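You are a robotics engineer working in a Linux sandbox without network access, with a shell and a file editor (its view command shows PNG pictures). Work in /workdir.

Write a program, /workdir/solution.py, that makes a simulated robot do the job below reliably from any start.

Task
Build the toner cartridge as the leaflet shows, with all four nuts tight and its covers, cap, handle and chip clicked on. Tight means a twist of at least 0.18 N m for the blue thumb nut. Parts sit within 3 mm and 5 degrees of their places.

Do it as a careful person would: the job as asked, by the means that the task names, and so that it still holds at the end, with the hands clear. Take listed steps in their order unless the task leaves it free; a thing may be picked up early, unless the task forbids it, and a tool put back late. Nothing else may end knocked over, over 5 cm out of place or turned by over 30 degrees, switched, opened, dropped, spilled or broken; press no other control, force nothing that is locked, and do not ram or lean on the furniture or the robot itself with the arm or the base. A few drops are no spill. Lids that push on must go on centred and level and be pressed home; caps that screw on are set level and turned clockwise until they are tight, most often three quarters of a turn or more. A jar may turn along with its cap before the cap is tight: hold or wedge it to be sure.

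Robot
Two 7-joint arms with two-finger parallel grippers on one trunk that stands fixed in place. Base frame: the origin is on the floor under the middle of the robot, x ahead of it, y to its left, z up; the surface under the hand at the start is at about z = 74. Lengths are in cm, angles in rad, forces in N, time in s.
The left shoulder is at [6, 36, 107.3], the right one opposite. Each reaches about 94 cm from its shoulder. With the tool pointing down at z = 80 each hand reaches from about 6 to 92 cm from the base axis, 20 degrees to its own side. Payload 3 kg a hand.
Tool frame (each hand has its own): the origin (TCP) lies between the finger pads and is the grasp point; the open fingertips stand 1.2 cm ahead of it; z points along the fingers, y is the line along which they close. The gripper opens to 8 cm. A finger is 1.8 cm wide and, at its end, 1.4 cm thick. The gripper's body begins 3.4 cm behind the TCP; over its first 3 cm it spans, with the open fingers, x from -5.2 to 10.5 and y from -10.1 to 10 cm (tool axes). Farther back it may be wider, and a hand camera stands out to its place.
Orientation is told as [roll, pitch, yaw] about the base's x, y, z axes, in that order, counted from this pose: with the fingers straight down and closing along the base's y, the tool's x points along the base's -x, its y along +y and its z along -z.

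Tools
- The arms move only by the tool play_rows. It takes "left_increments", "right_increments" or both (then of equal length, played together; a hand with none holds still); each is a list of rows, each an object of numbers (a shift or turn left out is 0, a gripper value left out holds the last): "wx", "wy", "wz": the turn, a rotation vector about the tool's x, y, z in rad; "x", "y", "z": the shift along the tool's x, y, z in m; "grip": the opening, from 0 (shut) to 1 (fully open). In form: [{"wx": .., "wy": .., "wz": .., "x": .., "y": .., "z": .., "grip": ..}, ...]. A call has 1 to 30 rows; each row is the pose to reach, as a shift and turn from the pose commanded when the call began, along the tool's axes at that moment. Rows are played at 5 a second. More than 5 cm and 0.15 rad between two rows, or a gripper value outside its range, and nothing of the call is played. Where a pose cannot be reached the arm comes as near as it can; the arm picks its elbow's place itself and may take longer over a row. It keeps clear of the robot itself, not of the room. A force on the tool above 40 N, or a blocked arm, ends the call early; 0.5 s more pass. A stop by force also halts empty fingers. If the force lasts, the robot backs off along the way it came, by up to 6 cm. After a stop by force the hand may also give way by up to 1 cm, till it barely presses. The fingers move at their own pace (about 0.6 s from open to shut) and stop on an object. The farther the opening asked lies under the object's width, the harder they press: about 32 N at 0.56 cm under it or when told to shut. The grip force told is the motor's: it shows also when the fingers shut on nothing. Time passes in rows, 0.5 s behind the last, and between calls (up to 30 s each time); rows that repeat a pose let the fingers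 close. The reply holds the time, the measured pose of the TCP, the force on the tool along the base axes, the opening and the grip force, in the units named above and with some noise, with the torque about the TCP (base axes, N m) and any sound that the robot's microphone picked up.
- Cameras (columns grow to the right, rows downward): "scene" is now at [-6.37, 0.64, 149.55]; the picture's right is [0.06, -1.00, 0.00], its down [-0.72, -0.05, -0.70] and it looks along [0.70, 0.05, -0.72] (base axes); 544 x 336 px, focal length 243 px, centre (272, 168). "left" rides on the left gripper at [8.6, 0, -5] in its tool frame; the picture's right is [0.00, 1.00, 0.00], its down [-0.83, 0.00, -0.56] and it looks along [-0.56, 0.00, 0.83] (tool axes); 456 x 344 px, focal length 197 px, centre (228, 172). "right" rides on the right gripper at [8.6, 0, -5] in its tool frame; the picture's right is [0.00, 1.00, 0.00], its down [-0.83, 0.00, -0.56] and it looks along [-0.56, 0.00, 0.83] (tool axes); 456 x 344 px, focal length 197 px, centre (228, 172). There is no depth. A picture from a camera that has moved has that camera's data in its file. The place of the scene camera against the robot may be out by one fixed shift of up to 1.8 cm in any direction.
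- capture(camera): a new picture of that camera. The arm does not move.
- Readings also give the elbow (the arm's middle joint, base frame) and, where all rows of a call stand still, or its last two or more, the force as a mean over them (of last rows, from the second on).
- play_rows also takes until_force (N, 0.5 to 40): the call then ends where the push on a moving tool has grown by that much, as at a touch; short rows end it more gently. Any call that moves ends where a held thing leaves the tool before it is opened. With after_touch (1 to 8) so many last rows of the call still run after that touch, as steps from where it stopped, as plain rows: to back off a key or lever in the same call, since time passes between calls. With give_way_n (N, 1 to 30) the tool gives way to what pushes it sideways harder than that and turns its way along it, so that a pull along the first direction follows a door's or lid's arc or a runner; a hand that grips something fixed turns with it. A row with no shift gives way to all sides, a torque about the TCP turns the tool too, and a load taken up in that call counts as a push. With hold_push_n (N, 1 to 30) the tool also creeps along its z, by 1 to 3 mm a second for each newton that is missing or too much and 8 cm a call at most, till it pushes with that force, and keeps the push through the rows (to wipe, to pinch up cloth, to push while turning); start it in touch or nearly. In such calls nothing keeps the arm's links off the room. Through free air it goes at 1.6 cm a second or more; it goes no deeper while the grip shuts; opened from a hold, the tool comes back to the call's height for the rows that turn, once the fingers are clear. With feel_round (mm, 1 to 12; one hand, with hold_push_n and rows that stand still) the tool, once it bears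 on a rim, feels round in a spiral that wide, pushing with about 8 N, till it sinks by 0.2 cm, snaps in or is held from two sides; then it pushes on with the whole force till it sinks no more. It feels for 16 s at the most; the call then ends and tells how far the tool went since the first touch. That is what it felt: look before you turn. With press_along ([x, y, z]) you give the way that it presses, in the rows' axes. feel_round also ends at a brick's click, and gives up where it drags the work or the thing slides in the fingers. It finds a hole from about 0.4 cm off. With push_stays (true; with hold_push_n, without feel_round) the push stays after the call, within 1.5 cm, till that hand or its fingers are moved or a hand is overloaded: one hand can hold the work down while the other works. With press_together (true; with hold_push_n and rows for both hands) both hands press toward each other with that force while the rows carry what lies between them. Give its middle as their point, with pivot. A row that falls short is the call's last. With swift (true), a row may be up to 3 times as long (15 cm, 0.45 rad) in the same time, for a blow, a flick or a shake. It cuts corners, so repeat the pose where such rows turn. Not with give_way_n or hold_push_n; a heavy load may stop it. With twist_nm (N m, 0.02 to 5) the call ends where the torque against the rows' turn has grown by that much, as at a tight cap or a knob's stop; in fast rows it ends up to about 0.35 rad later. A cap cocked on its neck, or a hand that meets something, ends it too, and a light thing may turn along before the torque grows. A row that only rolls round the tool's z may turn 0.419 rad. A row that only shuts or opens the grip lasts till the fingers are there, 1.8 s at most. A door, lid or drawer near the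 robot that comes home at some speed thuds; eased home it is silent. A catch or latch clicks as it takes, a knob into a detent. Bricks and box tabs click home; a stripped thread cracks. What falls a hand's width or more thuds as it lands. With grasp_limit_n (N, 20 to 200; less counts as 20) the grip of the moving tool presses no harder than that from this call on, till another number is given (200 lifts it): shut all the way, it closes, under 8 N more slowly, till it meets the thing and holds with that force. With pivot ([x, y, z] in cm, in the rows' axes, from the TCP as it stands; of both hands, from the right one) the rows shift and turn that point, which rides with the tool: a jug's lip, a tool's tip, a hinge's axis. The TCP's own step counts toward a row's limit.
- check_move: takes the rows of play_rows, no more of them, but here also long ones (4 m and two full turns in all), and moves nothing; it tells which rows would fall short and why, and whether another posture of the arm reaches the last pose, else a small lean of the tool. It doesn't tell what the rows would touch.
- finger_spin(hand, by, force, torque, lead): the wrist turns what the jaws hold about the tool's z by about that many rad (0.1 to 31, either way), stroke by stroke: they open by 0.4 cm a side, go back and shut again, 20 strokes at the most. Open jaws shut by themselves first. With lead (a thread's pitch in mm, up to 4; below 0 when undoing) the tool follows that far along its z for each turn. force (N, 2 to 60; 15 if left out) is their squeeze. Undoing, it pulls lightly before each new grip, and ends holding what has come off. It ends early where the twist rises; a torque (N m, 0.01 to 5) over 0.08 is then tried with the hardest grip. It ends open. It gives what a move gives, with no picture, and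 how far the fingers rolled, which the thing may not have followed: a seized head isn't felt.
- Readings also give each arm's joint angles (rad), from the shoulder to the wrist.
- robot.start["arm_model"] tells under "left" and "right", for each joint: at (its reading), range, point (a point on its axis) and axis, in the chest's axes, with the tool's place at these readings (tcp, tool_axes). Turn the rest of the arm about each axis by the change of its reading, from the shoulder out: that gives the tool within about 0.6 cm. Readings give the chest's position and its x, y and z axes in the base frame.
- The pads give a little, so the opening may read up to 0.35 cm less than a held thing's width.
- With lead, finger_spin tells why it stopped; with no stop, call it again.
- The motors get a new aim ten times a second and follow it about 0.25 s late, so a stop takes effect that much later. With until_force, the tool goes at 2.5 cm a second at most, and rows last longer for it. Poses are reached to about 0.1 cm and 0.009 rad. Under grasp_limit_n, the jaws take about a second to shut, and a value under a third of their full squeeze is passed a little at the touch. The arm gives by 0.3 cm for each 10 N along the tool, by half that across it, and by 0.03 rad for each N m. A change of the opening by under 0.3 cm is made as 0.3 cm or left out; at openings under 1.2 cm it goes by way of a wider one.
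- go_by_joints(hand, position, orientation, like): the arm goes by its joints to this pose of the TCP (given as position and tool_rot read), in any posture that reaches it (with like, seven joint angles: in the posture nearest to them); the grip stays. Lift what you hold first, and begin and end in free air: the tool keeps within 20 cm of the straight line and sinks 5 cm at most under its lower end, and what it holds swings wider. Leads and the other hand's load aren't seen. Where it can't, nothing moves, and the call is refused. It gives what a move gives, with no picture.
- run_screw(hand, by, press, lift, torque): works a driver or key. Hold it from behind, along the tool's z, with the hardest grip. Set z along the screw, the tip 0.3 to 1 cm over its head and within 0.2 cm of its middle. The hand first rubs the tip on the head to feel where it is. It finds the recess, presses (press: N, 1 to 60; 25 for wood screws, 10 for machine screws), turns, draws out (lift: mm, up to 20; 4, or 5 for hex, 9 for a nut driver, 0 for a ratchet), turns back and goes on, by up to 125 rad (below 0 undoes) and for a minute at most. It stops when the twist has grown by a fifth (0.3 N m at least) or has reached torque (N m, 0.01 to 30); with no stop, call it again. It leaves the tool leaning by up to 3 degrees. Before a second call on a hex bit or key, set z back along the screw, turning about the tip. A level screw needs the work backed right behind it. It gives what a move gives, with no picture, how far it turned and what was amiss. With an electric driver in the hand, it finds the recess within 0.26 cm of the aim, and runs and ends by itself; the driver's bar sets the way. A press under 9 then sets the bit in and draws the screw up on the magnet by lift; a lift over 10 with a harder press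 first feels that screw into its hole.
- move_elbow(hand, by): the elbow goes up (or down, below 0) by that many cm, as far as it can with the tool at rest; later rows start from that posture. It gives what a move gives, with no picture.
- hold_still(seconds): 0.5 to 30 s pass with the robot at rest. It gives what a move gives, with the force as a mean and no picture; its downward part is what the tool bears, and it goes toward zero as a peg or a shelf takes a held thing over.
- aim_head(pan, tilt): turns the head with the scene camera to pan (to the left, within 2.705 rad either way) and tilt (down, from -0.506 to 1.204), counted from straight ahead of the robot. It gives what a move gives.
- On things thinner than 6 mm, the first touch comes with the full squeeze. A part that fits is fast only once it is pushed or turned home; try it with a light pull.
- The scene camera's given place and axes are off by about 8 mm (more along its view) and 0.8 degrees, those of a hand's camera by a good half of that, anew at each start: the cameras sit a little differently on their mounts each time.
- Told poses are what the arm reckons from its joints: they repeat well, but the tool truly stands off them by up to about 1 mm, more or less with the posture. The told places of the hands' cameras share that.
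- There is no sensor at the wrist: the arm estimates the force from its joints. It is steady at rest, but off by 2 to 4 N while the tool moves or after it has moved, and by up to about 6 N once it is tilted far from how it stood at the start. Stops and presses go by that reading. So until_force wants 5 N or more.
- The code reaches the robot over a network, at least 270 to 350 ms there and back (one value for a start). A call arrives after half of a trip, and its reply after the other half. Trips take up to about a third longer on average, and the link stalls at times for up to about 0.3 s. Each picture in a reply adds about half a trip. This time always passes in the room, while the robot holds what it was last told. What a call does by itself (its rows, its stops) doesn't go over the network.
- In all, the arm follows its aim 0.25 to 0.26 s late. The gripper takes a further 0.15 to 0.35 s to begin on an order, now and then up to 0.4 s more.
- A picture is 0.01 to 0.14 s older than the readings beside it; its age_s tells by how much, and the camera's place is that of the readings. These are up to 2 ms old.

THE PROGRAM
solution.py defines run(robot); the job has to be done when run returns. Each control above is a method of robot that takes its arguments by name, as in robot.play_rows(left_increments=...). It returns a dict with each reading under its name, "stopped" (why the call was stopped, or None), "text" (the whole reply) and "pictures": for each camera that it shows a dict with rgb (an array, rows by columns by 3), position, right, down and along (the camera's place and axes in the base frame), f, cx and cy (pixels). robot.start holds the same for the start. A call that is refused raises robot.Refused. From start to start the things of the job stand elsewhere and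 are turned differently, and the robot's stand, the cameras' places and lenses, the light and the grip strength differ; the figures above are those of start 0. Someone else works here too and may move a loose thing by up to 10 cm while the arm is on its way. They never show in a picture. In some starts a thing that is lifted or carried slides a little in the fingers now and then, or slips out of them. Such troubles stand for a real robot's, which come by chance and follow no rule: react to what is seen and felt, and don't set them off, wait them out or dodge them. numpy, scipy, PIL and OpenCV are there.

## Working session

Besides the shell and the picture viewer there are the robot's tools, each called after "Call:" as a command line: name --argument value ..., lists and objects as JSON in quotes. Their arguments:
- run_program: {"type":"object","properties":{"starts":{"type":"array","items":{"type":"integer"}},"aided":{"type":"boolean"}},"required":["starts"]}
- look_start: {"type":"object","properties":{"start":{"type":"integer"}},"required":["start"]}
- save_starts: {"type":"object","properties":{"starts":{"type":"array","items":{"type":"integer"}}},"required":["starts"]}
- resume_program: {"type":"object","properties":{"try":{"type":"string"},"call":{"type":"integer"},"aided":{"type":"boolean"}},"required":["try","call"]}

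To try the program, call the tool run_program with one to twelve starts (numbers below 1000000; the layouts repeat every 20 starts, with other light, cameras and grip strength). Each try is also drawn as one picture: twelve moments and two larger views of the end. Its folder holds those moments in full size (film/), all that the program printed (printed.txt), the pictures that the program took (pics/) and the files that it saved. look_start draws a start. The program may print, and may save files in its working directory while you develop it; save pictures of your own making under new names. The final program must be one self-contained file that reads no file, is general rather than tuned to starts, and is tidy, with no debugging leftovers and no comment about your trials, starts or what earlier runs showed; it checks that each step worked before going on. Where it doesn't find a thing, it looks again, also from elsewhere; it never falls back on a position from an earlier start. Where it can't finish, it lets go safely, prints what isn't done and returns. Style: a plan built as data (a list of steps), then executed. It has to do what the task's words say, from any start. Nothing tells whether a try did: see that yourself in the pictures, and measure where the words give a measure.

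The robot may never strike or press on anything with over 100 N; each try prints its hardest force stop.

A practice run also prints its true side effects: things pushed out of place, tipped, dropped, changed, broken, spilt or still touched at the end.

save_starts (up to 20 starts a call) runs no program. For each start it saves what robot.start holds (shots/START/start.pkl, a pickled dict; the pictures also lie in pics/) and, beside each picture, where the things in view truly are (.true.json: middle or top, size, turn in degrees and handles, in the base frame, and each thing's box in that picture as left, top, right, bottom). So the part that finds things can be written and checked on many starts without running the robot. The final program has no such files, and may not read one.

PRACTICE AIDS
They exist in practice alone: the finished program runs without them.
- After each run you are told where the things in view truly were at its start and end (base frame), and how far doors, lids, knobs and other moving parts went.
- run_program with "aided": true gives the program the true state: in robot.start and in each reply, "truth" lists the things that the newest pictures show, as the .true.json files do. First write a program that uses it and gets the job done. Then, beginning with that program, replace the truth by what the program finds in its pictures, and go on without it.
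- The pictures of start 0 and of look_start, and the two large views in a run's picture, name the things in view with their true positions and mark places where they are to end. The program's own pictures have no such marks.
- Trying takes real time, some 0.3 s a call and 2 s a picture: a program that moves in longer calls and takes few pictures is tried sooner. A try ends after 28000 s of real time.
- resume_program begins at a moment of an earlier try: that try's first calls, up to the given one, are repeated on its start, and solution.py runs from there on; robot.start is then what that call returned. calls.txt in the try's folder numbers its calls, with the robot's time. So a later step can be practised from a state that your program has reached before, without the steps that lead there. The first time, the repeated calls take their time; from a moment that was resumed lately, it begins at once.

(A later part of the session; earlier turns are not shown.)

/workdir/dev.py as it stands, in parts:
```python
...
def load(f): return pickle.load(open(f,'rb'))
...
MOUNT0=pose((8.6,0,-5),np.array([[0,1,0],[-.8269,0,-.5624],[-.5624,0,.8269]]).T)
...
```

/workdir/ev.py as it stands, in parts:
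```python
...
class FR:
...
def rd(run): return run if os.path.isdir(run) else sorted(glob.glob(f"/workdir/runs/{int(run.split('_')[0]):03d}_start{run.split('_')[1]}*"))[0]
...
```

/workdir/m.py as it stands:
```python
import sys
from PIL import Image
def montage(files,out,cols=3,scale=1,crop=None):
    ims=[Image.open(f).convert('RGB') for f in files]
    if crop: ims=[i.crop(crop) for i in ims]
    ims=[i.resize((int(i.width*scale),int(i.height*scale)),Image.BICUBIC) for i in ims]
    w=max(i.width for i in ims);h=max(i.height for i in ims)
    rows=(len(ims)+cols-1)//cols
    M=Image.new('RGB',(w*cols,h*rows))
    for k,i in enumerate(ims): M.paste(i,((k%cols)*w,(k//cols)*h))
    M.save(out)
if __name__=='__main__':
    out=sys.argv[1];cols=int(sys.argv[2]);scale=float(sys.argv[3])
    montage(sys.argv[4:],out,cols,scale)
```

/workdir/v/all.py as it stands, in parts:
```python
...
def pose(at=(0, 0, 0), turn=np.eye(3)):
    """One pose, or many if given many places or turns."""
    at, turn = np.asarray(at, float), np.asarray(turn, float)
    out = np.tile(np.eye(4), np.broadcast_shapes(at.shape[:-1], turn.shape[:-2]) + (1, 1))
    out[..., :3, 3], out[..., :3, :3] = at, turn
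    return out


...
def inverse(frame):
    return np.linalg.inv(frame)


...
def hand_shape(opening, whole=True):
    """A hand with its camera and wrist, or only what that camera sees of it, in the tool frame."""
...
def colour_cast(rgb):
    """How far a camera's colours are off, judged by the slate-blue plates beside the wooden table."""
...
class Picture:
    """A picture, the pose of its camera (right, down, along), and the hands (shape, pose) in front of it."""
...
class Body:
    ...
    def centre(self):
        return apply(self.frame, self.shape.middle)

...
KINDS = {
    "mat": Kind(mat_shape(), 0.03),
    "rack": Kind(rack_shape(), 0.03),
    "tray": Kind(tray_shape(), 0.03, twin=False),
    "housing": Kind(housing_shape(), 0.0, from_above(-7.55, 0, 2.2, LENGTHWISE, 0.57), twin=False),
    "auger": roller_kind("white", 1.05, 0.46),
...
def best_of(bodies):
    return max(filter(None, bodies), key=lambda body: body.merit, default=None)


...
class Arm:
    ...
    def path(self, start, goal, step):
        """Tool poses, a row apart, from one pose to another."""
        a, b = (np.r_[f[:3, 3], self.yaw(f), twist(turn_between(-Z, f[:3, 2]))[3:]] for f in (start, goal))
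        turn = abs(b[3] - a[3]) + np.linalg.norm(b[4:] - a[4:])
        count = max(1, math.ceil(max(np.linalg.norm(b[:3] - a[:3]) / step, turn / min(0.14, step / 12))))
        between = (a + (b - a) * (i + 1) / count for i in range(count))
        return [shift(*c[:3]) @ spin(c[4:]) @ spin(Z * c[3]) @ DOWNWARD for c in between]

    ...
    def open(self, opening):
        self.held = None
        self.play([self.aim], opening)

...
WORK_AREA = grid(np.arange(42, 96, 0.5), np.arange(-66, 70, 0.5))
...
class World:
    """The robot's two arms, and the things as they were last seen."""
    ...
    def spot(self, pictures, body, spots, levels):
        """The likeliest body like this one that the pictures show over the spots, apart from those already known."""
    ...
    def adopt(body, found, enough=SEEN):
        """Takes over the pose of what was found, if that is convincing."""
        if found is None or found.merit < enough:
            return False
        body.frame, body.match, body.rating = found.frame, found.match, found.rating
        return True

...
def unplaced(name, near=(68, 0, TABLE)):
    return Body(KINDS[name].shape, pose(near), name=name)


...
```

```bash
cd /workdir && cat src/90_plan.py dbg.py dry.py only.sh lg.sh ev.py
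```

```text
# ---------------------------------------------------------------- the plan

def roller_seat(name):
    """There is no room for fingers beside a seated roller: it is let go in the mouth of its slots."""
    x, bottom = SLOTS[name]
    mouth = END_WALL + 0.03 - bottom
    return Seat(name, flat(x, 0, bottom + 0.3, -HALF), (mouth + 0.5,), mouth, feels=False)


def bar_seat(y):
    return Seat("bar", shift(0.31, y, END_WALL), (2.45, 1.15), 0.15, feels=False)


def nut_seat(y):
    return Seat("nut", shift(STUD_X, y, 4.2 if abs(y) < 10 else 4.6), (1.6,), 0.75, rest=0.62)


LID = Seat("lid", flat(HOPPER_X, 0, 3.2, -HALF), (0.8,), 0.1,
           presses=([(0, 0, 0.8)], [(-6, -0.3, 0.8)], [(6, -0.3, 0.8)]))
METERING = Seat("metering", flat(STUD_X, 0, WALL, -HALF), (2.2,), 0.25)
NUTS = [nut_seat(y) for y in (-6.2, -13.3, 6.2, 13.3)]
GUARD = Seat("guard", flat(5.21, 0, WALL, -HALF), (0.8,), 0.12,
             presses=([(0, 2.0, 0.26)], [(-6.5, 2.0, 0.26)], [(6.5, 2.0, 0.26)]))
CHIP = Seat("chip", flat(-8.73, 9.53, 1.53, -HALF), (1.15,), 0.12, presses=([(0, -0.3, 1.48), (0, -0.6, 1.48)],))
HANDLE = Seat("handle", flat(HOPPER_X, 0, 4.0, -HALF), (1.15,), 0.12, presses=([(0, 0, 2.75)],))
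CAP = Seat("cap", shift(HOPPER_X, -8.8, 4.0), (1.2,), 0.12, presses=([(0, 0, 1.42)],))

PLAN = [
    ("find the parts", survey),
    ("set the housing within reach", draw_near),
    ("lay in the auger", mount, roller_seat("auger")),
    ("lay in the supply roller", mount, roller_seat("supply")),
    ("lay in the developer roller", mount, roller_seat("developer")),
    ("lay in the charge roller", mount, roller_seat("charge")),
    ("lay in the drum", mount, roller_seat("drum")),
    ("put on the left bearing bar", mount, bar_seat(13.3)),
    ("put on the right bearing bar", mount, bar_seat(-13.3)),
    ("click on the hopper lid", mount, LID),
    ("put on the metering bar", mount, METERING),
    *[(f"put on nut {i}", mount, seat) for i, seat in enumerate(NUTS, 1)],
    *[(f"tighten nut {i}", tighten, seat) for i, seat in enumerate(NUTS, 1)],
    ("click on the drum guard", mount, GUARD),
    ("click on the chip", mount, CHIP),
    ("click on the handle", mount, HANDLE),
    ("click on the cap", mount, CAP),
]


def run(robot):
    world = World(robot)
    for done, (title, skill, *arguments) in enumerate(PLAN):
        try:
            skill(world, *arguments)
        except (Trouble, robot.Refused) as trouble:
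            print(f"Stopped: {trouble}. Not done: {'; '.join(step[0] for step in PLAN[done:])}.")
            break
        print(f"Done: {title}.")
    recover(world)
    for arm in world.arms:
        with contextlib.suppress(Trouble):
            world.park(arm)
# ---- debugging tail (development only)
import pickle as _pk, time as _time, base64 as _b64, traceback as _tb
_STATE = None
_ONLY = None
_NM=dict(housing='housing',auger='auger',supply='supply',developer='developer',charge='charge',drum='imaging',bar='bearing',lid='lid',metering='metering',guard='guard',nut='nut',cap='cap',chip='chip',handle='handle')
class _Spy:
    def __init__(s,r):
        s._r,s.start,s.Refused=r,dict(r.start),r.Refused;s.n=0;s.truth=r.start.get('truth') or [];s.clock=r.start.get('clock',0);s.events=[];s.joints=[];s.f=open('log.txt','w');s.depth=0;s.t0=_time.time()
    def log(s,*a):
        print(f'[{s.n} {s.clock:.0f}]'+' '*s.depth,*a,file=s.f,flush=True)
    def __getattr__(s,name):
        f=getattr(s._r,name)
        def g(**k):
            try: r=f(**k)
            except s.Refused as e: s.log('REFUSED',name,e);s.n+=1;raise
            s.n+=1;s.clock=r.get('clock',s.clock)
            if r.get('truth'): s.truth=r['truth']
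            if name!='capture':
                h=k.get('hand') or ('left' if 'left_increments' in k else 'right');o={q:v for q,v in k.items() if 'incr' not in q}
                F=np.array(r[h+'_ft_force']);odd=[q for q in r if 'out of reach' in q]
                s.joints.append((s.n,h,r[h+'_joint angles'],r[h+'_position'],r[h+'_tool_rot']))
                if odd: s.log('  q',r[h+'_joint angles'])
                if 'feel_round' in k or name=='finger_spin':
                    s.log('  TEXT',{q:v for q,v in r.items() if q not in('text','pictures','truth') and not q.startswith(('left_','right_','chest','head pan'))});print(r['text'],file=open(f'text{s.n}.txt','w'))
                if r['stopped'] or r.get('heard') or odd or o or np.abs(F).max()>7 or s.verbose:
                    s.log('  .',h[0],o,'at',_r(r[h+'_position']),'F',_r(F,1),'M',_r(r[h+'_moment']),'op',r[h+'_opening'],r[h+'_finger_force'],r['stopped'] or '',r.get('heard') or '',[(q,r[q]) for q in odd] or '')
            return r
        return g
    verbose=False
def _r(v,n=2): return np.round(np.asarray(v,float),n).tolist()
def _err(b):
    c=[np.array(q['centre']) for q in _R.truth if _NM.get(b.name,'#') in q['name']]
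    m=apply(b.frame,KINDS[b.name].shape.middle) if b.name in KINDS else b.centre
    return _r(min((m-x for x in c),key=np.linalg.norm)) if c else ''
def _seats(): return [s[2] for s in PLAN if s[1] is mount]
def _snap(w):
    return dict(standing=[(b.name,b.frame) for b in w.standing.values()],loose=[(b.name,b.frame) for b in w.loose],
        mounted=[(_seats().index(s),h) for s,h in w.mounted.items()],
        arms=[dict(mount=a.mount,cast=a.cast,aim=a.aim,pressing=a.pressing,in_hand=a.in_hand,tool=a.tool,opening=a.opening,held=w.bodies.index(a.held) if a.held else None) for a in w.arms])
def _restore(w,d):
    mk=lambda n,f:Body(leaflet_shape() if n=='leaflet' else KINDS[n].shape,f,name=n)
    w.standing={n:mk(n,f) for n,f in d['standing']};w.loose=[mk(n,f) for n,f in d['loose']]
    w.mounted={_seats()[i]:h for i,h in d['mounted']}
    if w.mounted: w.assemble()
    for a,q in zip(w.arms,d['arms']):
        a.mount,a.cast,a.aim,a.pressing,a.in_hand=q['mount'],q['cast'],q['aim'],q['pressing'],q['in_hand']
        a.held=None if q['held'] is None else w.bodies[q['held']]
def _pics(ps): return [dict(call=p.call,name=p.name,camera=p.camera,cast=p.cast,hands=p.hinfo) for p in ps]
def _wrap(owner,name,after=None,before=None):
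    f=owner[name] if isinstance(owner,dict) else getattr(owner,name)
    def g(*a,**k):
        b=before(*a,**k) if before else None;_R.depth+=1;t=_time.process_time()
        try: x=f(*a,**k)
        except Trouble as e: _R.depth-=1;_R.log(name,'TROUBLE',e);raise
        _R.depth-=1
        m=after(x,b,*a,**k) if after else x
        if m is not None: _R.log(name,m,f'cpu{_time.process_time()-t:.1f}' if _time.process_time()-t>1.5 else '')
        return x
    if isinstance(owner,dict): owner[name]=g
    else: setattr(owner,name,g)
def _ev(kind,w,ps,b):
    e=dict(i=len(_R.events),kind=kind,n=_R.n,snap=_snap(w),pics=_pics(ps),body=w.bodies.index(b) if b in w.bodies else None,name=b.name,before=b.frame,truth=_R.truth);_R.events.append(e);return e
def _moved(x,e,b):
    e['after']=b.frame;d=twist(inverse(e['before'])@b.frame)
    return f"#{e['i']} {b.name} {x} {b.match:.2f}/{b.rating:.2f} d{_r(d[:3])}{_r(d[3:],3)} at{_r(b.centre)} slant{slant(b.frame):.2f} err{_err(b)}"
def _look(x,b,w,arm):
    x.call=_R.n;x.name=arm.name;x.hinfo=[(arm.opening,arm.tool),(w.partner(arm).opening,w.partner(arm).tool)]
def _mv(m): return m and f"{m.arm.name} seat={m.seated is not None} c{m.cost:.2f} w{m.grip.width} lean{[round(float(math.pi-slant(m.tool(i))),2) for i in range(len(m.frames))]} tool{_r(m.tool()[:3,3])} to{_r(m.frames[-1][:3,3])}"
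def _rel(w,arm,seat):
    p=arm.held
    return p and _r(twist(inverse(w.housing.frame@seat.frame)@p.frame)[:3])
def _patch():
    G=globals()
    _wrap(World,'look',_look)
    _wrap(World,'refind',lambda x,e,w,ps,b:_moved(x,e,b),lambda w,ps,b:_ev('refind',w,ps,b))
    _wrap(World,'check_hold',lambda x,e,w,p,a,**k:_moved('',e,a.held),lambda w,p,a,**k:_ev('hold',w,[p],a.held))
    _wrap(World,'track',lambda x,e,w,p,b:_moved(x,e,b),lambda w,p,b:_ev('track',w,[p],b))
    _wrap(World,'oversee',lambda *a:'')
    _wrap(World,'search',lambda x,e,w,b:f'{b.name} {b.merit:.2f} {_r(b.centre)} err{_err(b)}')
    _wrap(World,'travel');_wrap(Arm,'go')
    _wrap(G,'route',lambda x,b,*a:_mv(x) or 'None');_wrap(G,'stance',lambda x,b,*a,**k:_mv(x) or 'None')
    _wrap(G,'take',lambda x,b,w,p,m:f"op {m.arm.reading('opening')} f {m.arm.reading('finger_force')}")
    _wrap(G,'put_on',lambda x,b,w,arm,seat,*a:f'{x} rel{_rel(w,arm,seat)}')
    def loud(*a,**k): _R.verbose=True
    def quiet(x,*a,**k): _R.verbose=False;return x
    for n in ('push',): _wrap(G,n,quiet,loud)
    for n in ('set_down','press_home','screw_down','height_on_stud','is_on','hold_down'): _wrap(G,n,lambda x,*a,**k:str(x))
def run(robot):
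    global _R
    _R=_Spy(robot);first,last=0,99
    _R.start.setdefault('arm_model',{h:{'point':[[6,y,0]]} for h,y in(('left',36),('right',-36))})
    _R.start.setdefault('pictures',{})
    for h in('left','right'): _R.start['pictures'].setdefault(h,dict(right=X,down=Y,along=Z,position=X))
    world=World(_R);_patch()
    if '_extra' in globals(): _extra(world)
    if _STATE:
        d=_pk.loads(_b64.b64decode(_STATE));_restore(world,d['snap']);first,last=d['first'],d['last'];_R.n=d['call'];_R.log('resumed')
        for t in d.get('skip',()): pass
    states={};stop=False
    for done,(title,skill,*arguments) in list(enumerate(PLAN))[first:last+1]:
        if _ONLY and done>1 and done not in _ONLY(world.housing.frame[0,3],world.housing.frame[1,3]): continue
        _R.log(f'===== {done} {title} (wall {_time.time()-_R.t0:.0f} cpu {_time.process_time():.0f})');states[done]=dict(call=_R.n,snap=_snap(world));_pk.dump(states,open('states.pkl','wb'));t=_R.clock
        try: skill(world,*arguments)
        except (Trouble,robot.Refused) as e: print('STOP',done,title,e);_R.log('STOP',e);recover(world);stop=not _ONLY
        except Exception: print(_tb.format_exc()[-900:]);_R.log(_tb.format_exc());stop=not _ONLY
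        finally: _pk.dump(_R.events,open('events.pkl','wb'));_pk.dump(_R.joints,open('joints.pkl','wb'))
        if stop: break
        if done==0: _R.log('; '.join(f'{b.name} {b.merit:.2f} {_err(b)}' for b in world.bodies),'leaflet',_r(world.standing['leaflet'].frame[:3,3]))
    else: print('END',_R.clock)
    states[done+1]=dict(call=_R.n,snap=_snap(world));_pk.dump(states,open('states.pkl','wb'))
    recover(world)
    for arm in world.arms:
        with contextlib.suppress(Trouble): world.park(arm)
    _R.f.close()
# kinematic dry run on surveyed worlds
from dev import *
import dev, traceback
class Fake:
    class Refused(Exception): pass
    def __init__(s,n):
        s.start=load(f'shots/{n%20}/start.pkl');s.t=0;s.calls=0;s.looks=0;s.width=None
        s.st={k:v for k,v in s.start.items() if k.startswith(('left_','right_'))}
    def play_rows(s,**k):
        h='left' if 'left_increments' in k else 'right';rows=k[h+'_increments'];T=toolpose(s.st,h);assert 1<=len(rows)<=30
        prev=np.zeros(6)
        for r in rows:
            v=np.array([r.get(q,0) for q in('x','y','z','wx','wy','wz')])
            d,a=apart(untwist(prev),untwist(v));roll=np.abs((v-prev)[3:5]).max()<1e-9
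            if d>.05 or a>(.419 if roll else .15): raise s.Refused(f'row {d} {a}')
            s.t+=max(.2,d*100/2.5) if 'until_force' in k else .2;prev=v
            if 'grip' in r: s.st[h+'_opening']=r['grip']*8 if r['grip']>0 else (s.width or 0.1)-.1
        T=T@untwist(prev*np.repeat((100,1),3));s.st[h+'_position']=T[:3,3];s.st[h+'_tool_rot']=Rotation.from_matrix(T[:3,:3]@np.diag([-1.,1,-1])).as_euler('xyz')
        s.t+=.85;s.calls+=1
        return dict(s.st,stopped=None)
    def finger_spin(s,**k): s.t+=8;s.st[k['hand']+'_opening']=3.3;return dict(s.st,stopped=None,text='')
def dry(n,verbose=False):
    r=Fake(n);w=World(r)
    for name,f in load(f'v/world{n}.pkl'):
        b=Body(leaflet_shape() if name=='leaflet' else KINDS[name].shape,f,name=name)
        if name in STANDING+('leaflet',): w.standing[name]=b
        else: w.loose.append(b)
    def look(arm): r.looks+=1;r.t+=.6
    w.look=look;w.refind=lambda p,b:True;w.check_hold=lambda p,a,in_the_clear=0:None;w.track=lambda p,b:True
    G=dev.__dict__;T,L,S,R=G0['take'],G0['let_go'],G0['screw_down'],G0['route'];note=[]
    def take(w,p,m):
        r.width=m.grip.width;T(w,p,m);t=m.tool();e=m.tool(len(m.frames)-1)
        note.append(f"{m.arm.name[0]}{'>' if m.seated is not None else '~'} c{m.cost:.2f} w{m.grip.width} lean{math.pi-slant(t):.2f}/{math.pi-slant(e):.2f}")
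    def let_go(a):
        p=a.held;L(a);r.width=None
        if KINDS[p.name].small and a.move.seated is None:
            k=KINDS[p.name];c=p.centre
            if slant(p.frame)<.4: p.frame=flat(c[0],c[1],TABLE+PLATE,heading(p.frame))
    def sd(*a):
        r.width=2.6;x=S(*a);r.width=None;note.append(a[1].name[0]+(' held' if w.partner(a[1]).pressing else ' NOHOLD'));return x
    def hos(w,a,s): w.mounted[s]=0;w.assemble();return 0
    def route(*a):
        t=time.process_time();x=R(*a);cpu[0]+=time.process_time()-t;return x
    cpu=[0]
    G.update(take=take,let_go=let_go,screw_down=sd,push=lambda a:True,height_on_stud=hos,route=route)
    t00=time.process_time()
    for title,sk,*a in PLAN[1:]:
        t=r.t;note.clear();c=time.process_time()
        try: sk(w,*a)
        except Trouble as e: print(n,title,'FAILED',e,note);continue
        if verbose or len(note)>1 or 'NOHOLD' in str(note): print(n,f'{title}: {r.t-t:.0f}s cpu {time.process_time()-c:.1f}',note)
    print(n,'total',round(r.t),'calls',r.calls,'looks',r.looks,'cpu',round(time.process_time()-t00),'route',round(cpu[0]))
G0=dict(dev.__dict__)
if __name__=='__main__':
    for i,n in enumerate(sys.argv[1:]): dry(int(n),i==0)
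#!/bin/bash
# only.sh "<expr of x,y -> steps>" [extra debug file]
cd /workdir; sed "s/^_ONLY = None/_ONLY = lambda x,y: $1/" dbg.py > v/dbg_o.py; python3 build.py v/dbg_o.py $2
#!/bin/bash
# lg.sh run(18_26) from-step to-step [grep -v pattern]
d=$(ls -d /workdir/runs/$(printf %03d ${1%%_*})_start${1##*_}* | head -1)
awk -v a=$2 -v b=$3 '/=====/{s=$4+0} s>=a && s<=b' $d/log.txt | grep -Ev "${4:-zzzz}" | sed -E "s/\{'twist_nm': 0.45\}/TW/; s/\{'until_force': ([0-9]+)\}/UF\1/; s/ \{\} / /; s/^\[([0-9]+) ([0-9]+)\] */\1|\2 /" | sed -E 's/stopped in row ([0-9]+) \((left|right) hand\): /STOP r\1 /; s/the force on the tool changed by as much.*tool got/force/; s/the torque grew.*/torque/; s/, /,/g; s/-0\.0([],])/0\1/g; s/([[,])0\.0([],])/\10\2/g; s/([[,-])0\./\1./g; s/check_hold/hold/; s/ slant0.00//; s/\[0,0,0\]//' | cut -c1-${W:-190}
# replay of logged events
from dev import *
import dev, json
from PIL import Image
class FR:
    def __init__(s): s.start=load('shots/0/start.pkl')
exec(open('/workdir/dbg.py').read().split('def _pics')[0].split('def _r(')[1].join(['def _r(','']))
_NM=dict(housing='housing',auger='auger',supply='supply',developer='developer',charge='charge',drum='imaging',bar='bearing',lid='lid',metering='metering',guard='guard',nut='nut',cap='cap',chip='chip',handle='handle')
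def terr(e,b):
    c=[np.array(q['centre']) for q in e['truth'] if _NM.get(b.name,'#') in q['name']]
    return min((b.centre-x for x in c),key=np.linalg.norm).round(2) if c else None
def rd(run): return run if os.path.isdir(run) else sorted(glob.glob(f"/workdir/runs/{int(run.split('_')[0]):03d}_start{run.split('_')[1]}*"))[0]
@functools.lru_cache(None)
def events(run): return load(rd(run)+'/events.pkl')
@functools.lru_cache(None)
def picmap(run):
    c=[int(l.split()[0]) for l in open(rd(run)+'/calls.txt') if 'capture' in l]
    f=sorted((x[:-4] for x in glob.glob(rd(run)+'/pics/*.png')),key=lambda x:int(os.path.basename(x).split('_')[0]))
    return dict(zip(c[::-1],f[::-1]))
def picture(run,q):
    f=picmap(run)[q['call']];d=json.load(open(f+'.json'));d['rgb']=np.array(Image.open(f+'.png').convert('RGB'))
    p=Picture(d,q['camera'],q['cast'],[(hand_shape(q['hands'][0][0],False),q['hands'][0][1]),(hand_shape(q['hands'][1][0]),q['hands'][1][1])]);p.name=q['name'];p.tool=q['hands'][0][1];return p
def event(run,i):
    e=events(run)[i];w=World(FR());_restore(w,e['snap'])
    for a,q in zip(w.arms,e['snap']['arms']):
        a.news[a.name+'_position']=q['tool'][:3,3];a.news[a.name+'_tool_rot']=Rotation.from_matrix(q['tool'][:3,:3]@np.diag([-1.,1,-1])).as_euler('xyz');a.news[a.name+'_opening']=q['opening']
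    b=w.bodies[e['body']] if e['body'] is not None else Body(KINDS[e['name']].shape,e['before'],name=e['name'])
    return e,w,[picture(run,q) for q in e['pics']],b
def show(items,s=1.5,cols=2,crop=None,out='v/e.png',pad=25):
    ims=[]
    for run,i in items:
        e,w,ps,b=event(run,i);b.frame=e.get('after',b.frame)
        ims+=[overlay(p,[b],w.others(b),s=s,crop=crop,pad=pad) for p in ps]
    tile(ims,out,cols)
if __name__=='__main__':
    a=sys.argv[1:];s=float(a[0]);items=[];run=None
    for x in a[2:]:
        if '_' in x: run=x
        else: items.append((run,int(x)))
    show(items,abs(s),int(a[1]),'auto' if s<0 else None)
```

```bash
cd /workdir && ls runs | tail -12; for s in 30 31 32 33 34 35 36 37 38 39; do echo == $s; W=700 ./lg.sh 20_$s 0 0 | tail -2; done; cat dev.py
```

```text
019_start28
019_start29
020_start30
020_start31
020_start32
020_start33
020_start34
020_start35
020_start36
020_start37
020_start38
020_start39
== 30
12|25 refind #1 housing True 0.81/1.24 d[-.07,.12,.06][-.004,-.001,.003] at[71.94,2.94,76.89] err[-.06,.04,-.01] 
12|25 housing 2.09 [-.02,.05,-.03]; rack 1.86 ; tray 1.45 ; mat 1.91 ; leaflet 0.00 ; drum 1.79 [-.01,.08,-.01]; supply 1.13 [-.02,.03,-.06]; developer 1.76 [-.01,.14,-.03]; charge 1.75 [-.08,.03,-.06]; auger 0.64 [-.13,-.03,-.05]; guard 2.08 [-.06,.14,-.07]; metering 1.96 [-.06,0,-.25]; lid 2.04 [-.03,.04,.03]; bar 2.09 [-.05,-.09,-.24]; bar 2.12 [.06,-.01,-.24]; cap 2.20 [-.06,.06,-.03]; handle 1.70 ; nut 2.12 [-.04,.05,-.01]; nut 2.06 [-.06,.09,-.06]; nut 2.03 [-.07,.06,-.04]; nut 1.92 [-.12,.09,-.14]; chip 1.70  leaflet [85.76,3.04,74.0]
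== 31
12|26 refind #1 housing True 0.87/1.19 d[.04,.2,.03][.001,0,.005] at[74.7,13.66,76.83] err[0,-.04,-.07] 
12|26 housing 2.07 [0,-.03,-.09]; rack 1.83 ; tray 1.52 ; mat 1.96 ; leaflet 0.00 ; drum 1.80 [-.01,.1,-.08]; supply 1.00 [.04,.02,-.12]; developer 0.81 [.01,-.03,-.17]; charge 1.73 [-.05,-.12,.04]; auger 0.66 [-.07,.08,.09]; guard 2.26 [-.02,-.03,-.09]; metering 2.12 [-.06,-.05,-.03]; lid 2.11 [-.03,-.04,-.02]; bar 2.12 [-.03,.01,-.05]; bar 2.13 [-.02,-.02,-.07]; cap 2.08 [-.01,.03,-.1]; handle 1.80 ; nut 2.13 [-.03,.02,-.04]; nut 2.11 [-.02,.02,-.05]; nut 2.11 [-.02,.02,-.05]; nut 2.12 [-.01,.01,.01]; chip 1.27  leaflet [85.71,13.68,74.0]
== 32
12|25 refind #1 housing True 0.80/1.19 d[.12,.14,.03][.005,-.002,.01] at[74.81,6.09,76.86] slant0.01 err[.11,.09,-.04] 
12|25 housing 1.99 [.05,.05,0]; rack 1.92 ; tray 1.54 ; mat 1.86 ; leaflet 0.00 ; drum 1.80 [.05,.09,0]; supply 1.06 [.01,.05,-.07]; developer 1.78 [.03,.16,-.04]; charge 1.70 [.08,0,-.01]; auger 0.69 [-.03,.08,-.12]; guard 2.04 [.07,.06,-.05]; metering 1.95 [.03,-.05,-.16]; lid 2.02 [.01,.09,-.07]; bar 2.19 [-.05,-.01,-.07]; bar 2.08 [.09,-.17,-.32]; cap 2.16 [-.03,.05,-.16]; handle 1.95 ; nut 2.07 [-.03,.07,-.03]; nut 1.98 [0,.07,-.03]; nut 2.06 [0,.07,0]; nut 2.00 [-.02,.09,-.03]; chip 2.00  leaflet [83.52,6.08,74.0]
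== 33
12|24 refind #1 housing True 0.84/1.17 d[.03,.04,.03][0,-.001,-.002] at[73.21,4.31,76.87] err[.01,.01,-.03] 
12|24 housing 2.04 [.02,.02,-.02]; rack 1.86 ; tray 1.37 ; mat 1.83 ; leaflet 0.00 ; drum 1.03 [-.01,.02,-.04]; supply 1.02 [.02,.1,-.08]; developer 0.87 [-.01,.01,-.14]; charge 1.66 [.03,-.06,-.03]; auger 0.66 [.06,.07,-.1]; guard 2.21 [-.03,-.03,-.04]; metering 2.04 [-.06,0,-.09]; lid 2.06 [-.01,-.03,.01]; bar 2.20 [-.06,.04,-.04]; bar 2.16 [-.06,-.01,-.07]; cap 2.22 [.01,.04,-.01]; handle 1.80 ; nut 2.12 [.01,.03,.01]; nut 2.13 [.04,.03,.06]; nut 2.14 [.04,.03,.01]; nut 2.14 [.08,.03,0]; chip 1.94  leaflet [86.2,4.25,74.0]
== 34
12|25 refind #1 housing True 0.88/1.13 d[-.06,.02,.05][-.004,.001,0] at[77.32,-1.76,76.84] err[.02,-.06,-.06] 
12|25 housing 2.01 [.04,-.05,-.06]; rack 1.84 ; tray 1.35 ; mat 1.92 ; leaflet 0.00 ; drum 1.77 [0,.12,-.11]; supply 0.97 [-.05,.13,-.12]; developer 1.85 [.02,.15,-.13]; charge 1.65 [-.09,-.02,-.1]; auger 0.75 [.07,.19,-.18]; guard 2.19 [.02,-.03,-.07]; metering 2.00 [-.02,.01,-.1]; lid 2.01 [-.01,-.05,-.02]; bar 2.18 [.02,.08,.03]; bar 2.15 [-.05,-.04,-.05]; cap 2.26 [-.01,.01,-.15]; handle 1.79 ; nut 2.11 [-.01,.01,-.08]; nut 2.15 [-.01,.01,-.08]; nut 2.04 [.01,-.01,-.02]; nut 1.89 [.04,-.05,-.15]; chip 1.75  leaflet [90.94,-1.75,74.0]
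== 35
12|24 refind #1 housing True 0.83/1.21 d[-.05,.04,0][.001,0,.0] at[71.86,5.55,76.85] err[-.04,.05,-.05] 
12|24 housing 2.06 [-.04,.05,-.04]; rack 1.86 ; tray 1.41 ; mat 1.84 ; leaflet 0.00 ; drum 1.91 [-.06,.17,-.06]; supply 1.02 [.01,.08,-.15]; developer 0.87 [.03,.06,-.22]; charge 1.74 [-.12,.04,-.05]; auger 0.66 [0,.08,-.19]; guard 2.14 [-.04,.02,-.02]; metering 1.98 [-.03,-.01,-.05]; lid 2.09 [.01,.02,-.07]; bar 2.21 [.09,.12,.06]; bar 2.19 [0,-.05,-.06]; cap 2.24 [-.06,.01,-.15]; handle 1.80 ; nut 2.13 [-.01,.04,-.06]; nut 2.09 [-.05,.04,-.04]; nut 2.07 [-.08,.03,-.03]; nut 2.08 [-.02,.01,-.12]; chip 1.71  leaflet [83.45,5.6,74.0]
== 36
12|25 refind #1 housing True 0.79/1.16 d[0,.05,-.05][.002,-.002,.002] at[74.46,-1.45,76.8] err[-.04,.05,-.1] 
12|25 housing 2.02 [-.07,.06,-.08]; rack 1.87 ; tray 1.44 ; mat 1.86 ; leaflet 0.00 ; drum 1.73 [0,.13,-.13]; supply 1.07 [.04,.14,-.13]; developer 1.72 [-.01,.19,-.16]; charge 1.69 [-.07,.03,-.13]; auger 0.81 [.02,.19,-.18]; guard 2.21 [0,.02,-.09]; metering 2.03 [-.02,-.08,-.19]; lid 2.05 [.02,.03,-.04]; bar 2.19 [-.04,-.06,-.13]; bar 2.18 [-.04,-.07,-.13]; cap 2.17 [-.06,.01,-.06]; handle 1.81 ; nut 2.14 [-.06,0,-.06]; nut 2.10 [-.05,.06,-.09]; nut 1.91 [-.02,.01,-.06]; nut 1.31 [-.2,.06,-.4]; chip 1.35  leaflet [86.02,-1.39,74.0]
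== 37
16|35 travel TROUBLE the left arm did not get there (fell short)
16|35 STOP the left arm did not get there (fell short)
== 38
12|26 refind #1 housing True 0.83/1.22 d[0,.04,-.07][.001,0,.001] at[74.8,9.59,76.8] err[0,.09,-.1] 
12|26 housing 2.06 [-.05,.09,-.08]; rack 1.85 ; tray 1.51 ; mat 1.83 ; leaflet 0.00 ; drum 1.85 [-.04,.16,-.06]; supply 1.00 [-.06,.13,-.14]; developer 1.81 [-.05,.17,-.07]; charge 1.67 [-.15,-.02,-.01]; auger 0.62 [-.2,.11,-.11]; guard 2.04 [-.02,.07,-.06]; metering 1.99 [-.07,0,-.05]; lid 2.09 [0,.08,-.04]; bar 2.27 [-.01,.03,-.03]; bar 2.22 [-.05,0,-.03]; cap 2.17 [-.06,.04,-.06]; handle 1.69 ; nut 2.13 [.01,-.03,-.05]; nut 2.14 [.01,0,-.05]; nut 2.14 [.02,-.01,-.03]; nut 2.11 [-.03,0,-.06]; chip 1.80  leaflet [86.13,9.63,74.0]
== 39
12|24 refind #1 housing True 0.83/1.07 d[.09,.04,-.01][0,-.001,-.001] at[71.88,.57,76.84] err[.08,-.03,-.06] 
12|24 housing 1.91 [0,.03,-.02]; rack 1.86 ; tray 1.40 ; mat 2.01 ; leaflet 0.00 ; drum 1.89 [-.06,.08,.01]; supply 0.97 [.03,.01,-.13]; developer 0.89 [.05,0,-.18]; charge 1.67 [-.13,.01,-.07]; auger 0.64 [-.14,.01,-.09]; guard 2.03 [-.03,.03,-.04]; metering 1.82 [-.02,-.15,-.35]; lid 1.94 [.02,.01,.03]; bar 1.99 [-.02,-.18,-.39]; bar 2.08 [.22,-.42,-.7]; cap 2.21 [.03,.05,.02]; handle 1.79 ; nut 2.10 [-.03,.03,-.01]; nut 2.11 [-.01,.04,-.01]; nut 2.10 [-.04,.04,-.02]; nut 2.13 [0,.03,.01]; chip 1.85  leaflet [85.18,.65,74.0]
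import glob,pickle,sys,os,time
def source(upto=99):
    return ''.join(open(f).read() for f in sorted(glob.glob('/workdir/src/[0-9]*.py')) if int(os.path.basename(f)[:2])<=upto)
exec(compile(source(),'/workdir/v/all.py','exec'));open('/workdir/v/all.py','w').write(source())
np.set_printoptions(precision=3,suppress=True,linewidth=170)
def load(f): return pickle.load(open(f,'rb'))
def overlay(pic,bodies,others=(),s=2,gam=0.7,crop=None,flip=True,pad=15):
    im=cv2.resize((255*(pic.rgb/255)**gam).astype(np.uint8)[:,:,::-1],None,fx=s,fy=s,interpolation=cv2.INTER_CUBIC);allp=[]
    for b in bodies:
        rest=[(c.shape,c.frame) for c in bodies if c is not b]+list(others)
        pts,px,n=pic.edges_of(b.shape,b.frame,rest);allp.append(px)
        e,st=pic.nearest_edges(px,n,1.5)
        for p,ee,ss in zip(px,e,st):
            cv2.circle(im,(int((p[0]*s-.5)*16),int((p[1]*s-.5)*16)),12 if s<3 else 18,(0,255,0) if abs(ee)<.7 and ss>4 else (0,0,255),-1,cv2.LINE_AA,4)
    if crop=='auto':
        a=np.concatenate(allp)
        crop=(*np.maximum(a.min(0)-pad,0),*(a.max(0)+pad)) if len(a) else (0,0,50,50)
    if crop is not None: c=[int(x*s) for x in crop];im=im[c[1]:c[3],c[0]:c[2]]
    return np.ascontiguousarray(im[::-1,::-1] if flip else im)
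def tile(ims,out,cols=1):
    rows=[ims[i:i+cols] for i in range(0,len(ims),cols)]
    W=max(sum(i.shape[1] for i in r) for r in rows);M=np.zeros((sum(max(i.shape[0] for i in r) for r in rows),W,3),np.uint8);y=0
    for r in rows:
        x=0
        for i in r: M[y:y+i.shape[0],x:x+i.shape[1]]=i;x+=i.shape[1]
        y+=max(i.shape[0] for i in r)
    cv2.imwrite(out,M)
def toolpose(r,h): return pose(r[h+'_position'],Rotation.from_euler('xyz',r[h+'_tool_rot']).as_matrix()@np.diag([-1.,1,-1]))
MOUNT0=pose((8.6,0,-5),np.array([[0,1,0],[-.8269,0,-.5624],[-.5624,0,.8269]]).T)
CAL=load('/workdir/cal203.pkl')
def P203(i,f=None):
    h='right' if i<32 else 'left';d=load(f or f'/workdir/runs/007_start203/w{i:02d}.pkl')
    p=Picture(d['pic'],h,untwist(CAL[h,6][:6]));p.tool=p.told@inverse(MOUNT0);p.cast=(-.02,.01,0) if i<32 else (-.04,.025,0);p.hands=[(hand_shape(8),p.tool)]
    return p
def fit_dims(build,P,items,free=None,reaches=(3,2,1.5,1.5),prior=0.3):
    """items: list of (pictures, Body, others[, build args]); alternates joint GN on dims + body poses"""
    keys=free or list(P);P=dict(P);P0=dict(P)
    for reach in reaches:
        A=[];E=[];S=[]
        for k,it in enumerate(items):
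            pics,body,others=it[:3];arg=it[3:] 
            sh=build(P,*arg);body.shape=sh
            alt=[build({**P,q:P[q]+1e-5},*arg) for q in keys]
            for pic in pics:
                eye=apply(inverse(body.frame),pic.eye);base=sh.edges(eye)[0]
                pts,px,n=pic.edges_of(sh,body.frame,others)
                if not len(pts): continue
                from scipy.spatial import cKDTree
                idx=cKDTree(apply(body.frame,base)).query(pts)[1]
                e,st=pic.nearest_edges(px,n,reach)
                J=np.zeros((len(pts),len(keys)+6*len(items)))
                for j,a in enumerate(alt):
                    q=a.edges(eye)[0]
                    if len(q)==len(base): J[:,j]=((pic.project(apply(body.frame,q[idx]))-px)*n).sum(1)/1e-5
                for j in range(6):
                    J[:,len(keys)+6*k+j]=((pic.project(apply(body.frame@untwist(np.eye(6)[j]*1e-5),base[idx]))-px)*n).sum(1)/1e-5
                A.append(J);E.append(e);S.append(st)
        A,E,S=map(np.concatenate,(A,E,S));tr=S**2/(S**2+64)
        w=np.r_[np.full(len(keys),1/prior**2),np.concatenate([1/np.array(it[1].play)**2 for it in items])]
        x=np.zeros(len(w));cur=np.zeros(len(w));cur[:len(keys)]=[P[q]-P0[q] for q in keys]
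        for sc in (.6,.4,.3,.3):
            wt=tr/(1+((E-A@x)/(sc*reach))**2)**2;N=A.T@(A*wt[:,None])+np.diag(w);x=np.linalg.solve(N,A.T@(wt*E)-w*cur)
        for j,q in enumerate(keys): P[q]+=x[j]
        for k,it in enumerate(items): it[1].frame=it[1].frame@untwist(x[len(keys)+6*k:][:6])
    sd=np.sqrt(np.diag(np.linalg.inv(N)))
    print(' '.join(f'{q}={P[q]:.3f}'+(f'(±{sd[j]:.2f})' if sd[j]>.03 else '') for j,q in enumerate(keys)),'| med',round(float(np.median(np.abs(E))),3))
    for it in items: it[1].shape=build(P,*it[3:])
    return P
def rect(p,F,o,ex,ey,xr,yr,s=60,gam=0.6,gr=0.5,gain=1):
    a=xr[0]+(np.arange(int((xr[1]-xr[0])*s))+.5)/s;b=yr[1]-(np.arange(int((yr[1]-yr[0])*s))+.5)/s
    Q=apply(F,np.array(o,float)+a[None,:,None]*np.array(ex,float)+b[:,None,None]*np.array(ey,float))
    uv=(p.project(Q)-0.5).astype(np.float32)
    im=cv2.remap(p.rgb,uv[...,0],uv[...,1],cv2.INTER_CUBIC)
    im=np.clip(255*gain*(np.maximum(im,0)/255.)**gam,0,255).astype(np.uint8)[:,:,::-1].copy()
    if gr:
      for x in np.arange(np.ceil(xr[0]/gr)*gr,xr[1],gr):
        u=int(round((x-xr[0])*s))
        if x==int(x):cv2.putText(im,f'{x:g}',(u+2,12),0,0.4,(0,0,255),1)
        for y in np.arange(np.ceil(yr[0]/gr)*gr,yr[1],gr):
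            v=int(round((yr[1]-y)*s));cv2.drawMarker(im,(u,v),(0,0,255),cv2.MARKER_CROSS,5 if x==int(x) and y==int(y) else 2,1)
      for y in np.arange(np.ceil(yr[0]),yr[1],1):
        v=int(round((yr[1]-y)*s));cv2.putText(im,f'{y:g}',(2,v-2),0,0.4,(0,0,255),1)
    return im
def aim(p,c,half=2,s=340,gam=.7):
    """virtual camera looking at c"""
    c=np.array(c,float);z=unit(c-p.eye);x=unit(np.cross(z,Z)) if abs(z[2])<.98 else -p.camera[:3,0];x=unit(x-z*(x@z));y=np.cross(x,z)
    return rect(p,np.eye(4),c,x,y,(-half,half),(-half,half),s/2/half,gam,0)
def PX(f,h):
    d=load(f);p=Picture(d['pic'],h,untwist(CAL[h,6][:6]));p.tool=p.told@inverse(MOUNT0);p.news=d['news'];p.hands=[(hand_shape(p.news[h+'_opening']),p.tool)];return p
```

```bash
cd /workdir && cat runs/020_start37/log.txt | cut -c1-300; cat runs/020_start37/calls.txt | cut -c1-150; python3 -c "
import pickle
for j in pickle.load(open('runs/020_start37/joints.pkl','rb')): print(j)
"; ls runs/020_start37 runs/020_start37/pics
```

```text
[0 0] ===== 0 find the parts (wall 0 cpu 0)
[9 16] search tray 1.30 [46.25, 2.35, 73.33] err 
[16 35]     q [0.215, -0.084, 0.234, 2.063, 0.012, 1.419, 0.04]
[16 35]     . l {} at [48.56, 15.29, 109.42] F [-1.3, -1.8, 0.9] M [0.24, -0.18, -0.08] op 8.0 0.1   [('left hand out of reach, approached as far as the arm can', 'row 14 (row 14: the arm would meet the other arm; short by 2.4 cm and 0.105 rad)')]
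[16 35]  go TROUBLE the left arm did not get there (fell short)
[16 35] travel TROUBLE the left arm did not get there (fell short)
[16 35] STOP the left arm did not get there (fell short)
1 1.9 s play_rows
2 2.3 s capture
3 4.3 s play_rows
4 4.8 s capture
5 10.8 s play_rows
6 13.5 s play_rows
7 14.0 s capture
8 16.0 s play_rows
9 16.4 s capture
10 20.6 s play_rows
11 21.0 s capture
12 25.1 s play_rows
13 25.5 s capture
14 30.4 s play_rows
15 30.8 s capture
16 34.8 s play_rows
(1, 'right', [0.23, 0.59, 0.073, 1.306, 0.075, 1.63, 0.29], [66.7, -15.95, 102.29], [0.0, 0.4, -0.002])
(3, 'left', [0.056, 0.503, 0.094, 1.443, 0.009, 1.592, 0.15], [66.71, 27.09, 102.26], [0.005, 0.398, 0.005])
(5, 'right', [-0.134, 0.117, -0.168, 2.203, 0.026, 0.822, -0.316], [58.03, -52.03, 97.0], [-0.002, -0.002, -0.002])
(6, 'left', [0.457, 0.958, 0.195, 0.942, 0.009, 1.506, 0.585], [65.92, -5.42, 92.65], [0.0, 0.305, -0.005])
(8, 'left', [0.3, 0.73, 0.168, 1.342, 0.019, 1.347, 0.436], [66.83, 6.11, 92.4], [-0.004, 0.3, 0.002])
(10, 'left', [-0.049, 0.433, -0.019, 1.77, 0.25, 1.278, 0.518], [64.53, 35.68, 94.48], [0.002, 0.4, 0.7])
(12, 'right', [0.518, 0.867, 0.229, 1.038, -0.325, 1.625, -0.361], [63.3, 3.08, 95.11], [0.001, 0.396, 1.103])
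(14, 'right', [0.459, 0.271, 0.208, 2.112, 0.428, 0.901, 1.068], [46.62, 2.04, 92.89], [-0.004, 0.397, -0.7])
(16, 'left', [0.215, -0.084, 0.234, 2.063, 0.012, 1.419, 0.04], [48.56, 15.29, 109.42], [0.019, 0.258, -0.4])
runs/020_start37:
calls.txt
events.pkl
film
film.png
joints.pkl
log.txt
pics
printed.txt
solution.py
states.pkl

runs/020_start37/pics:
000_left.json
000_left.png
000_right.json
000_right.png
000_scene.json
000_scene.png
002_right.json
002_right.png
004_left.json
004_left.png
008_left.json
008_left.png
011_left.json
011_left.png
013_left.json
013_left.png
016_right.json
016_right.png
019_right.json
019_right.png
```

```bash
cd /workdir && python3 m.py v/m.png 2 1.4 runs/020_start37/pics/000_scene.png runs/020_start37/pics/002_right.png runs/020_start37/pics/004_left.png runs/020_start30/pics/002_right.png
```

```text
(no output)
```

View /workdir/v/m.png

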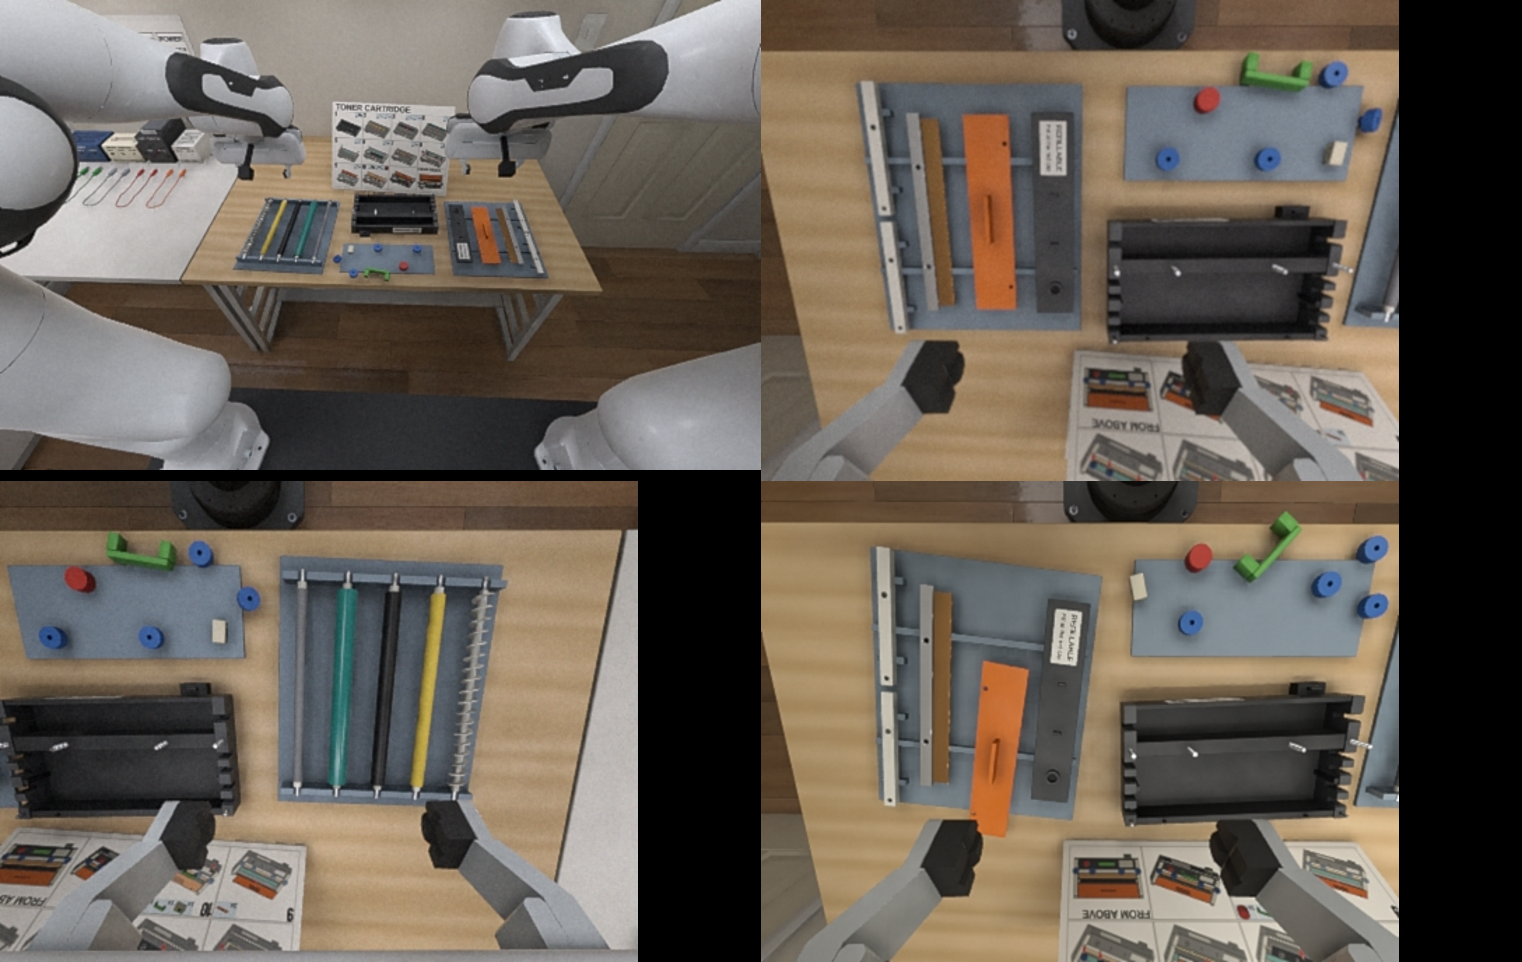

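```bash
cd /workdir && export OMP_NUM_THREADS=1 OPENBLAS_NUM_THREADS=1 && cat > v/s1.py <<'E'
import sys;sys.path.insert(0,'/workdir')
from ev import *
def wide(run):
    d=rd(run);out=[]
    for f,h in (('002_right','right'),('004_left','left')):
        j=json.load(open(f'{d}/pics/{f}.json'));j['rgb']=np.array(Image.open(f'{d}/pics/{f}.png').convert('RGB'))
        cam=pose(j['position'],Rotation.from_matrix(np.stack([j['right'],j['down'],j['along']],1)).as_matrix())
        out.append(Picture(j,cam,colour_cast(j['rgb']),[(hand_shape(8.0,False),cam@inverse(MOUNT0))]))
    return out
if __name__=='__main__':
  for run in sys.argv[1:]:
    ps=wide(run)
    for rep in range(3):
        w=World(FR());t=time.time();s=''
        for name in ("housing","rack","tray","mat"):
            body=unplaced(name)
            found=[w.spot([p],body,WORK_AREA,[KINDS[name].level]) for p in ps]
            b=best_of(found);s+=f'{name} '+' '.join(f'{f.match:.2f}/{f.rating:.2f}@{f.centre[:2].round(0)}' if f else '-' for f in found)+'; '
            if w.adopt(body,b,0.8): w.standing[name]=body
        print(run,s,round(time.time()-t,1))
E
python3 v/s1.py 20_37 20_30
```

```text
20_37 housing 0.85/1.00@[72.  2.] 0.86/1.04@[72.  2.]; rack 0.43/0.32@[50.  5.] 0.87/0.97@[64. 35.]; tray 0.54/0.44@[ 65. -29.] 0.49/0.36@[46.  0.]; mat 0.85/1.05@[55.  4.] 0.77/1.03@[54.  3.];  3.4
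20_37 housing 0.85/1.00@[72.  2.] 0.86/1.03@[72.  2.]; rack 0.55/0.51@[ 65. -29.] 0.87/0.96@[64. 35.]; tray 0.69/0.41@[ 65. -29.] 0.48/0.29@[46.  1.]; mat 0.85/1.05@[55.  4.] 0.77/1.04@[54.  3.];  2.7
20_37 housing 0.85/1.00@[72.  2.] 0.86/1.03@[72.  2.]; rack 0.62/0.49@[ 65. -29.] 0.87/0.96@[64. 35.]; tray 0.70/0.41@[ 65. -29.] 0.48/0.29@[46.  1.]; mat 0.85/1.05@[55.  4.] 0.78/1.05@[54.  3.];  2.5
20_30 housing 0.85/1.12@[72.  3.] 0.84/1.14@[72.  3.]; rack 0.53/0.49@[ 64. -29.] 0.87/0.95@[65. 35.]; tray 0.45/0.31@[46.  7.] 0.44/0.31@[47.  2.]; mat 0.84/1.10@[54.  4.] 0.78/0.92@[55.  4.];  2.9
20_30 housing 0.85/1.12@[72.  3.] 0.84/1.15@[72.  3.]; rack 0.38/0.39@[ 62. -28.] 0.87/0.96@[65. 35.]; tray 0.54/0.60@[ 65. -29.] 0.44/0.31@[47.  2.]; mat 0.82/1.10@[54.  4.] 0.78/0.92@[55.  4.];  2.8
20_30 housing 0.85/1.12@[72.  3.] 0.84/1.15@[72.  3.]; rack 0.54/0.49@[ 61. -28.] 0.88/0.96@[65. 35.]; tray 0.68/0.50@[ 65. -29.] 0.44/0.30@[47.  2.]; mat 0.84/1.10@[54.  4.] 0.79/0.91@[55.  3.];  2.7
```

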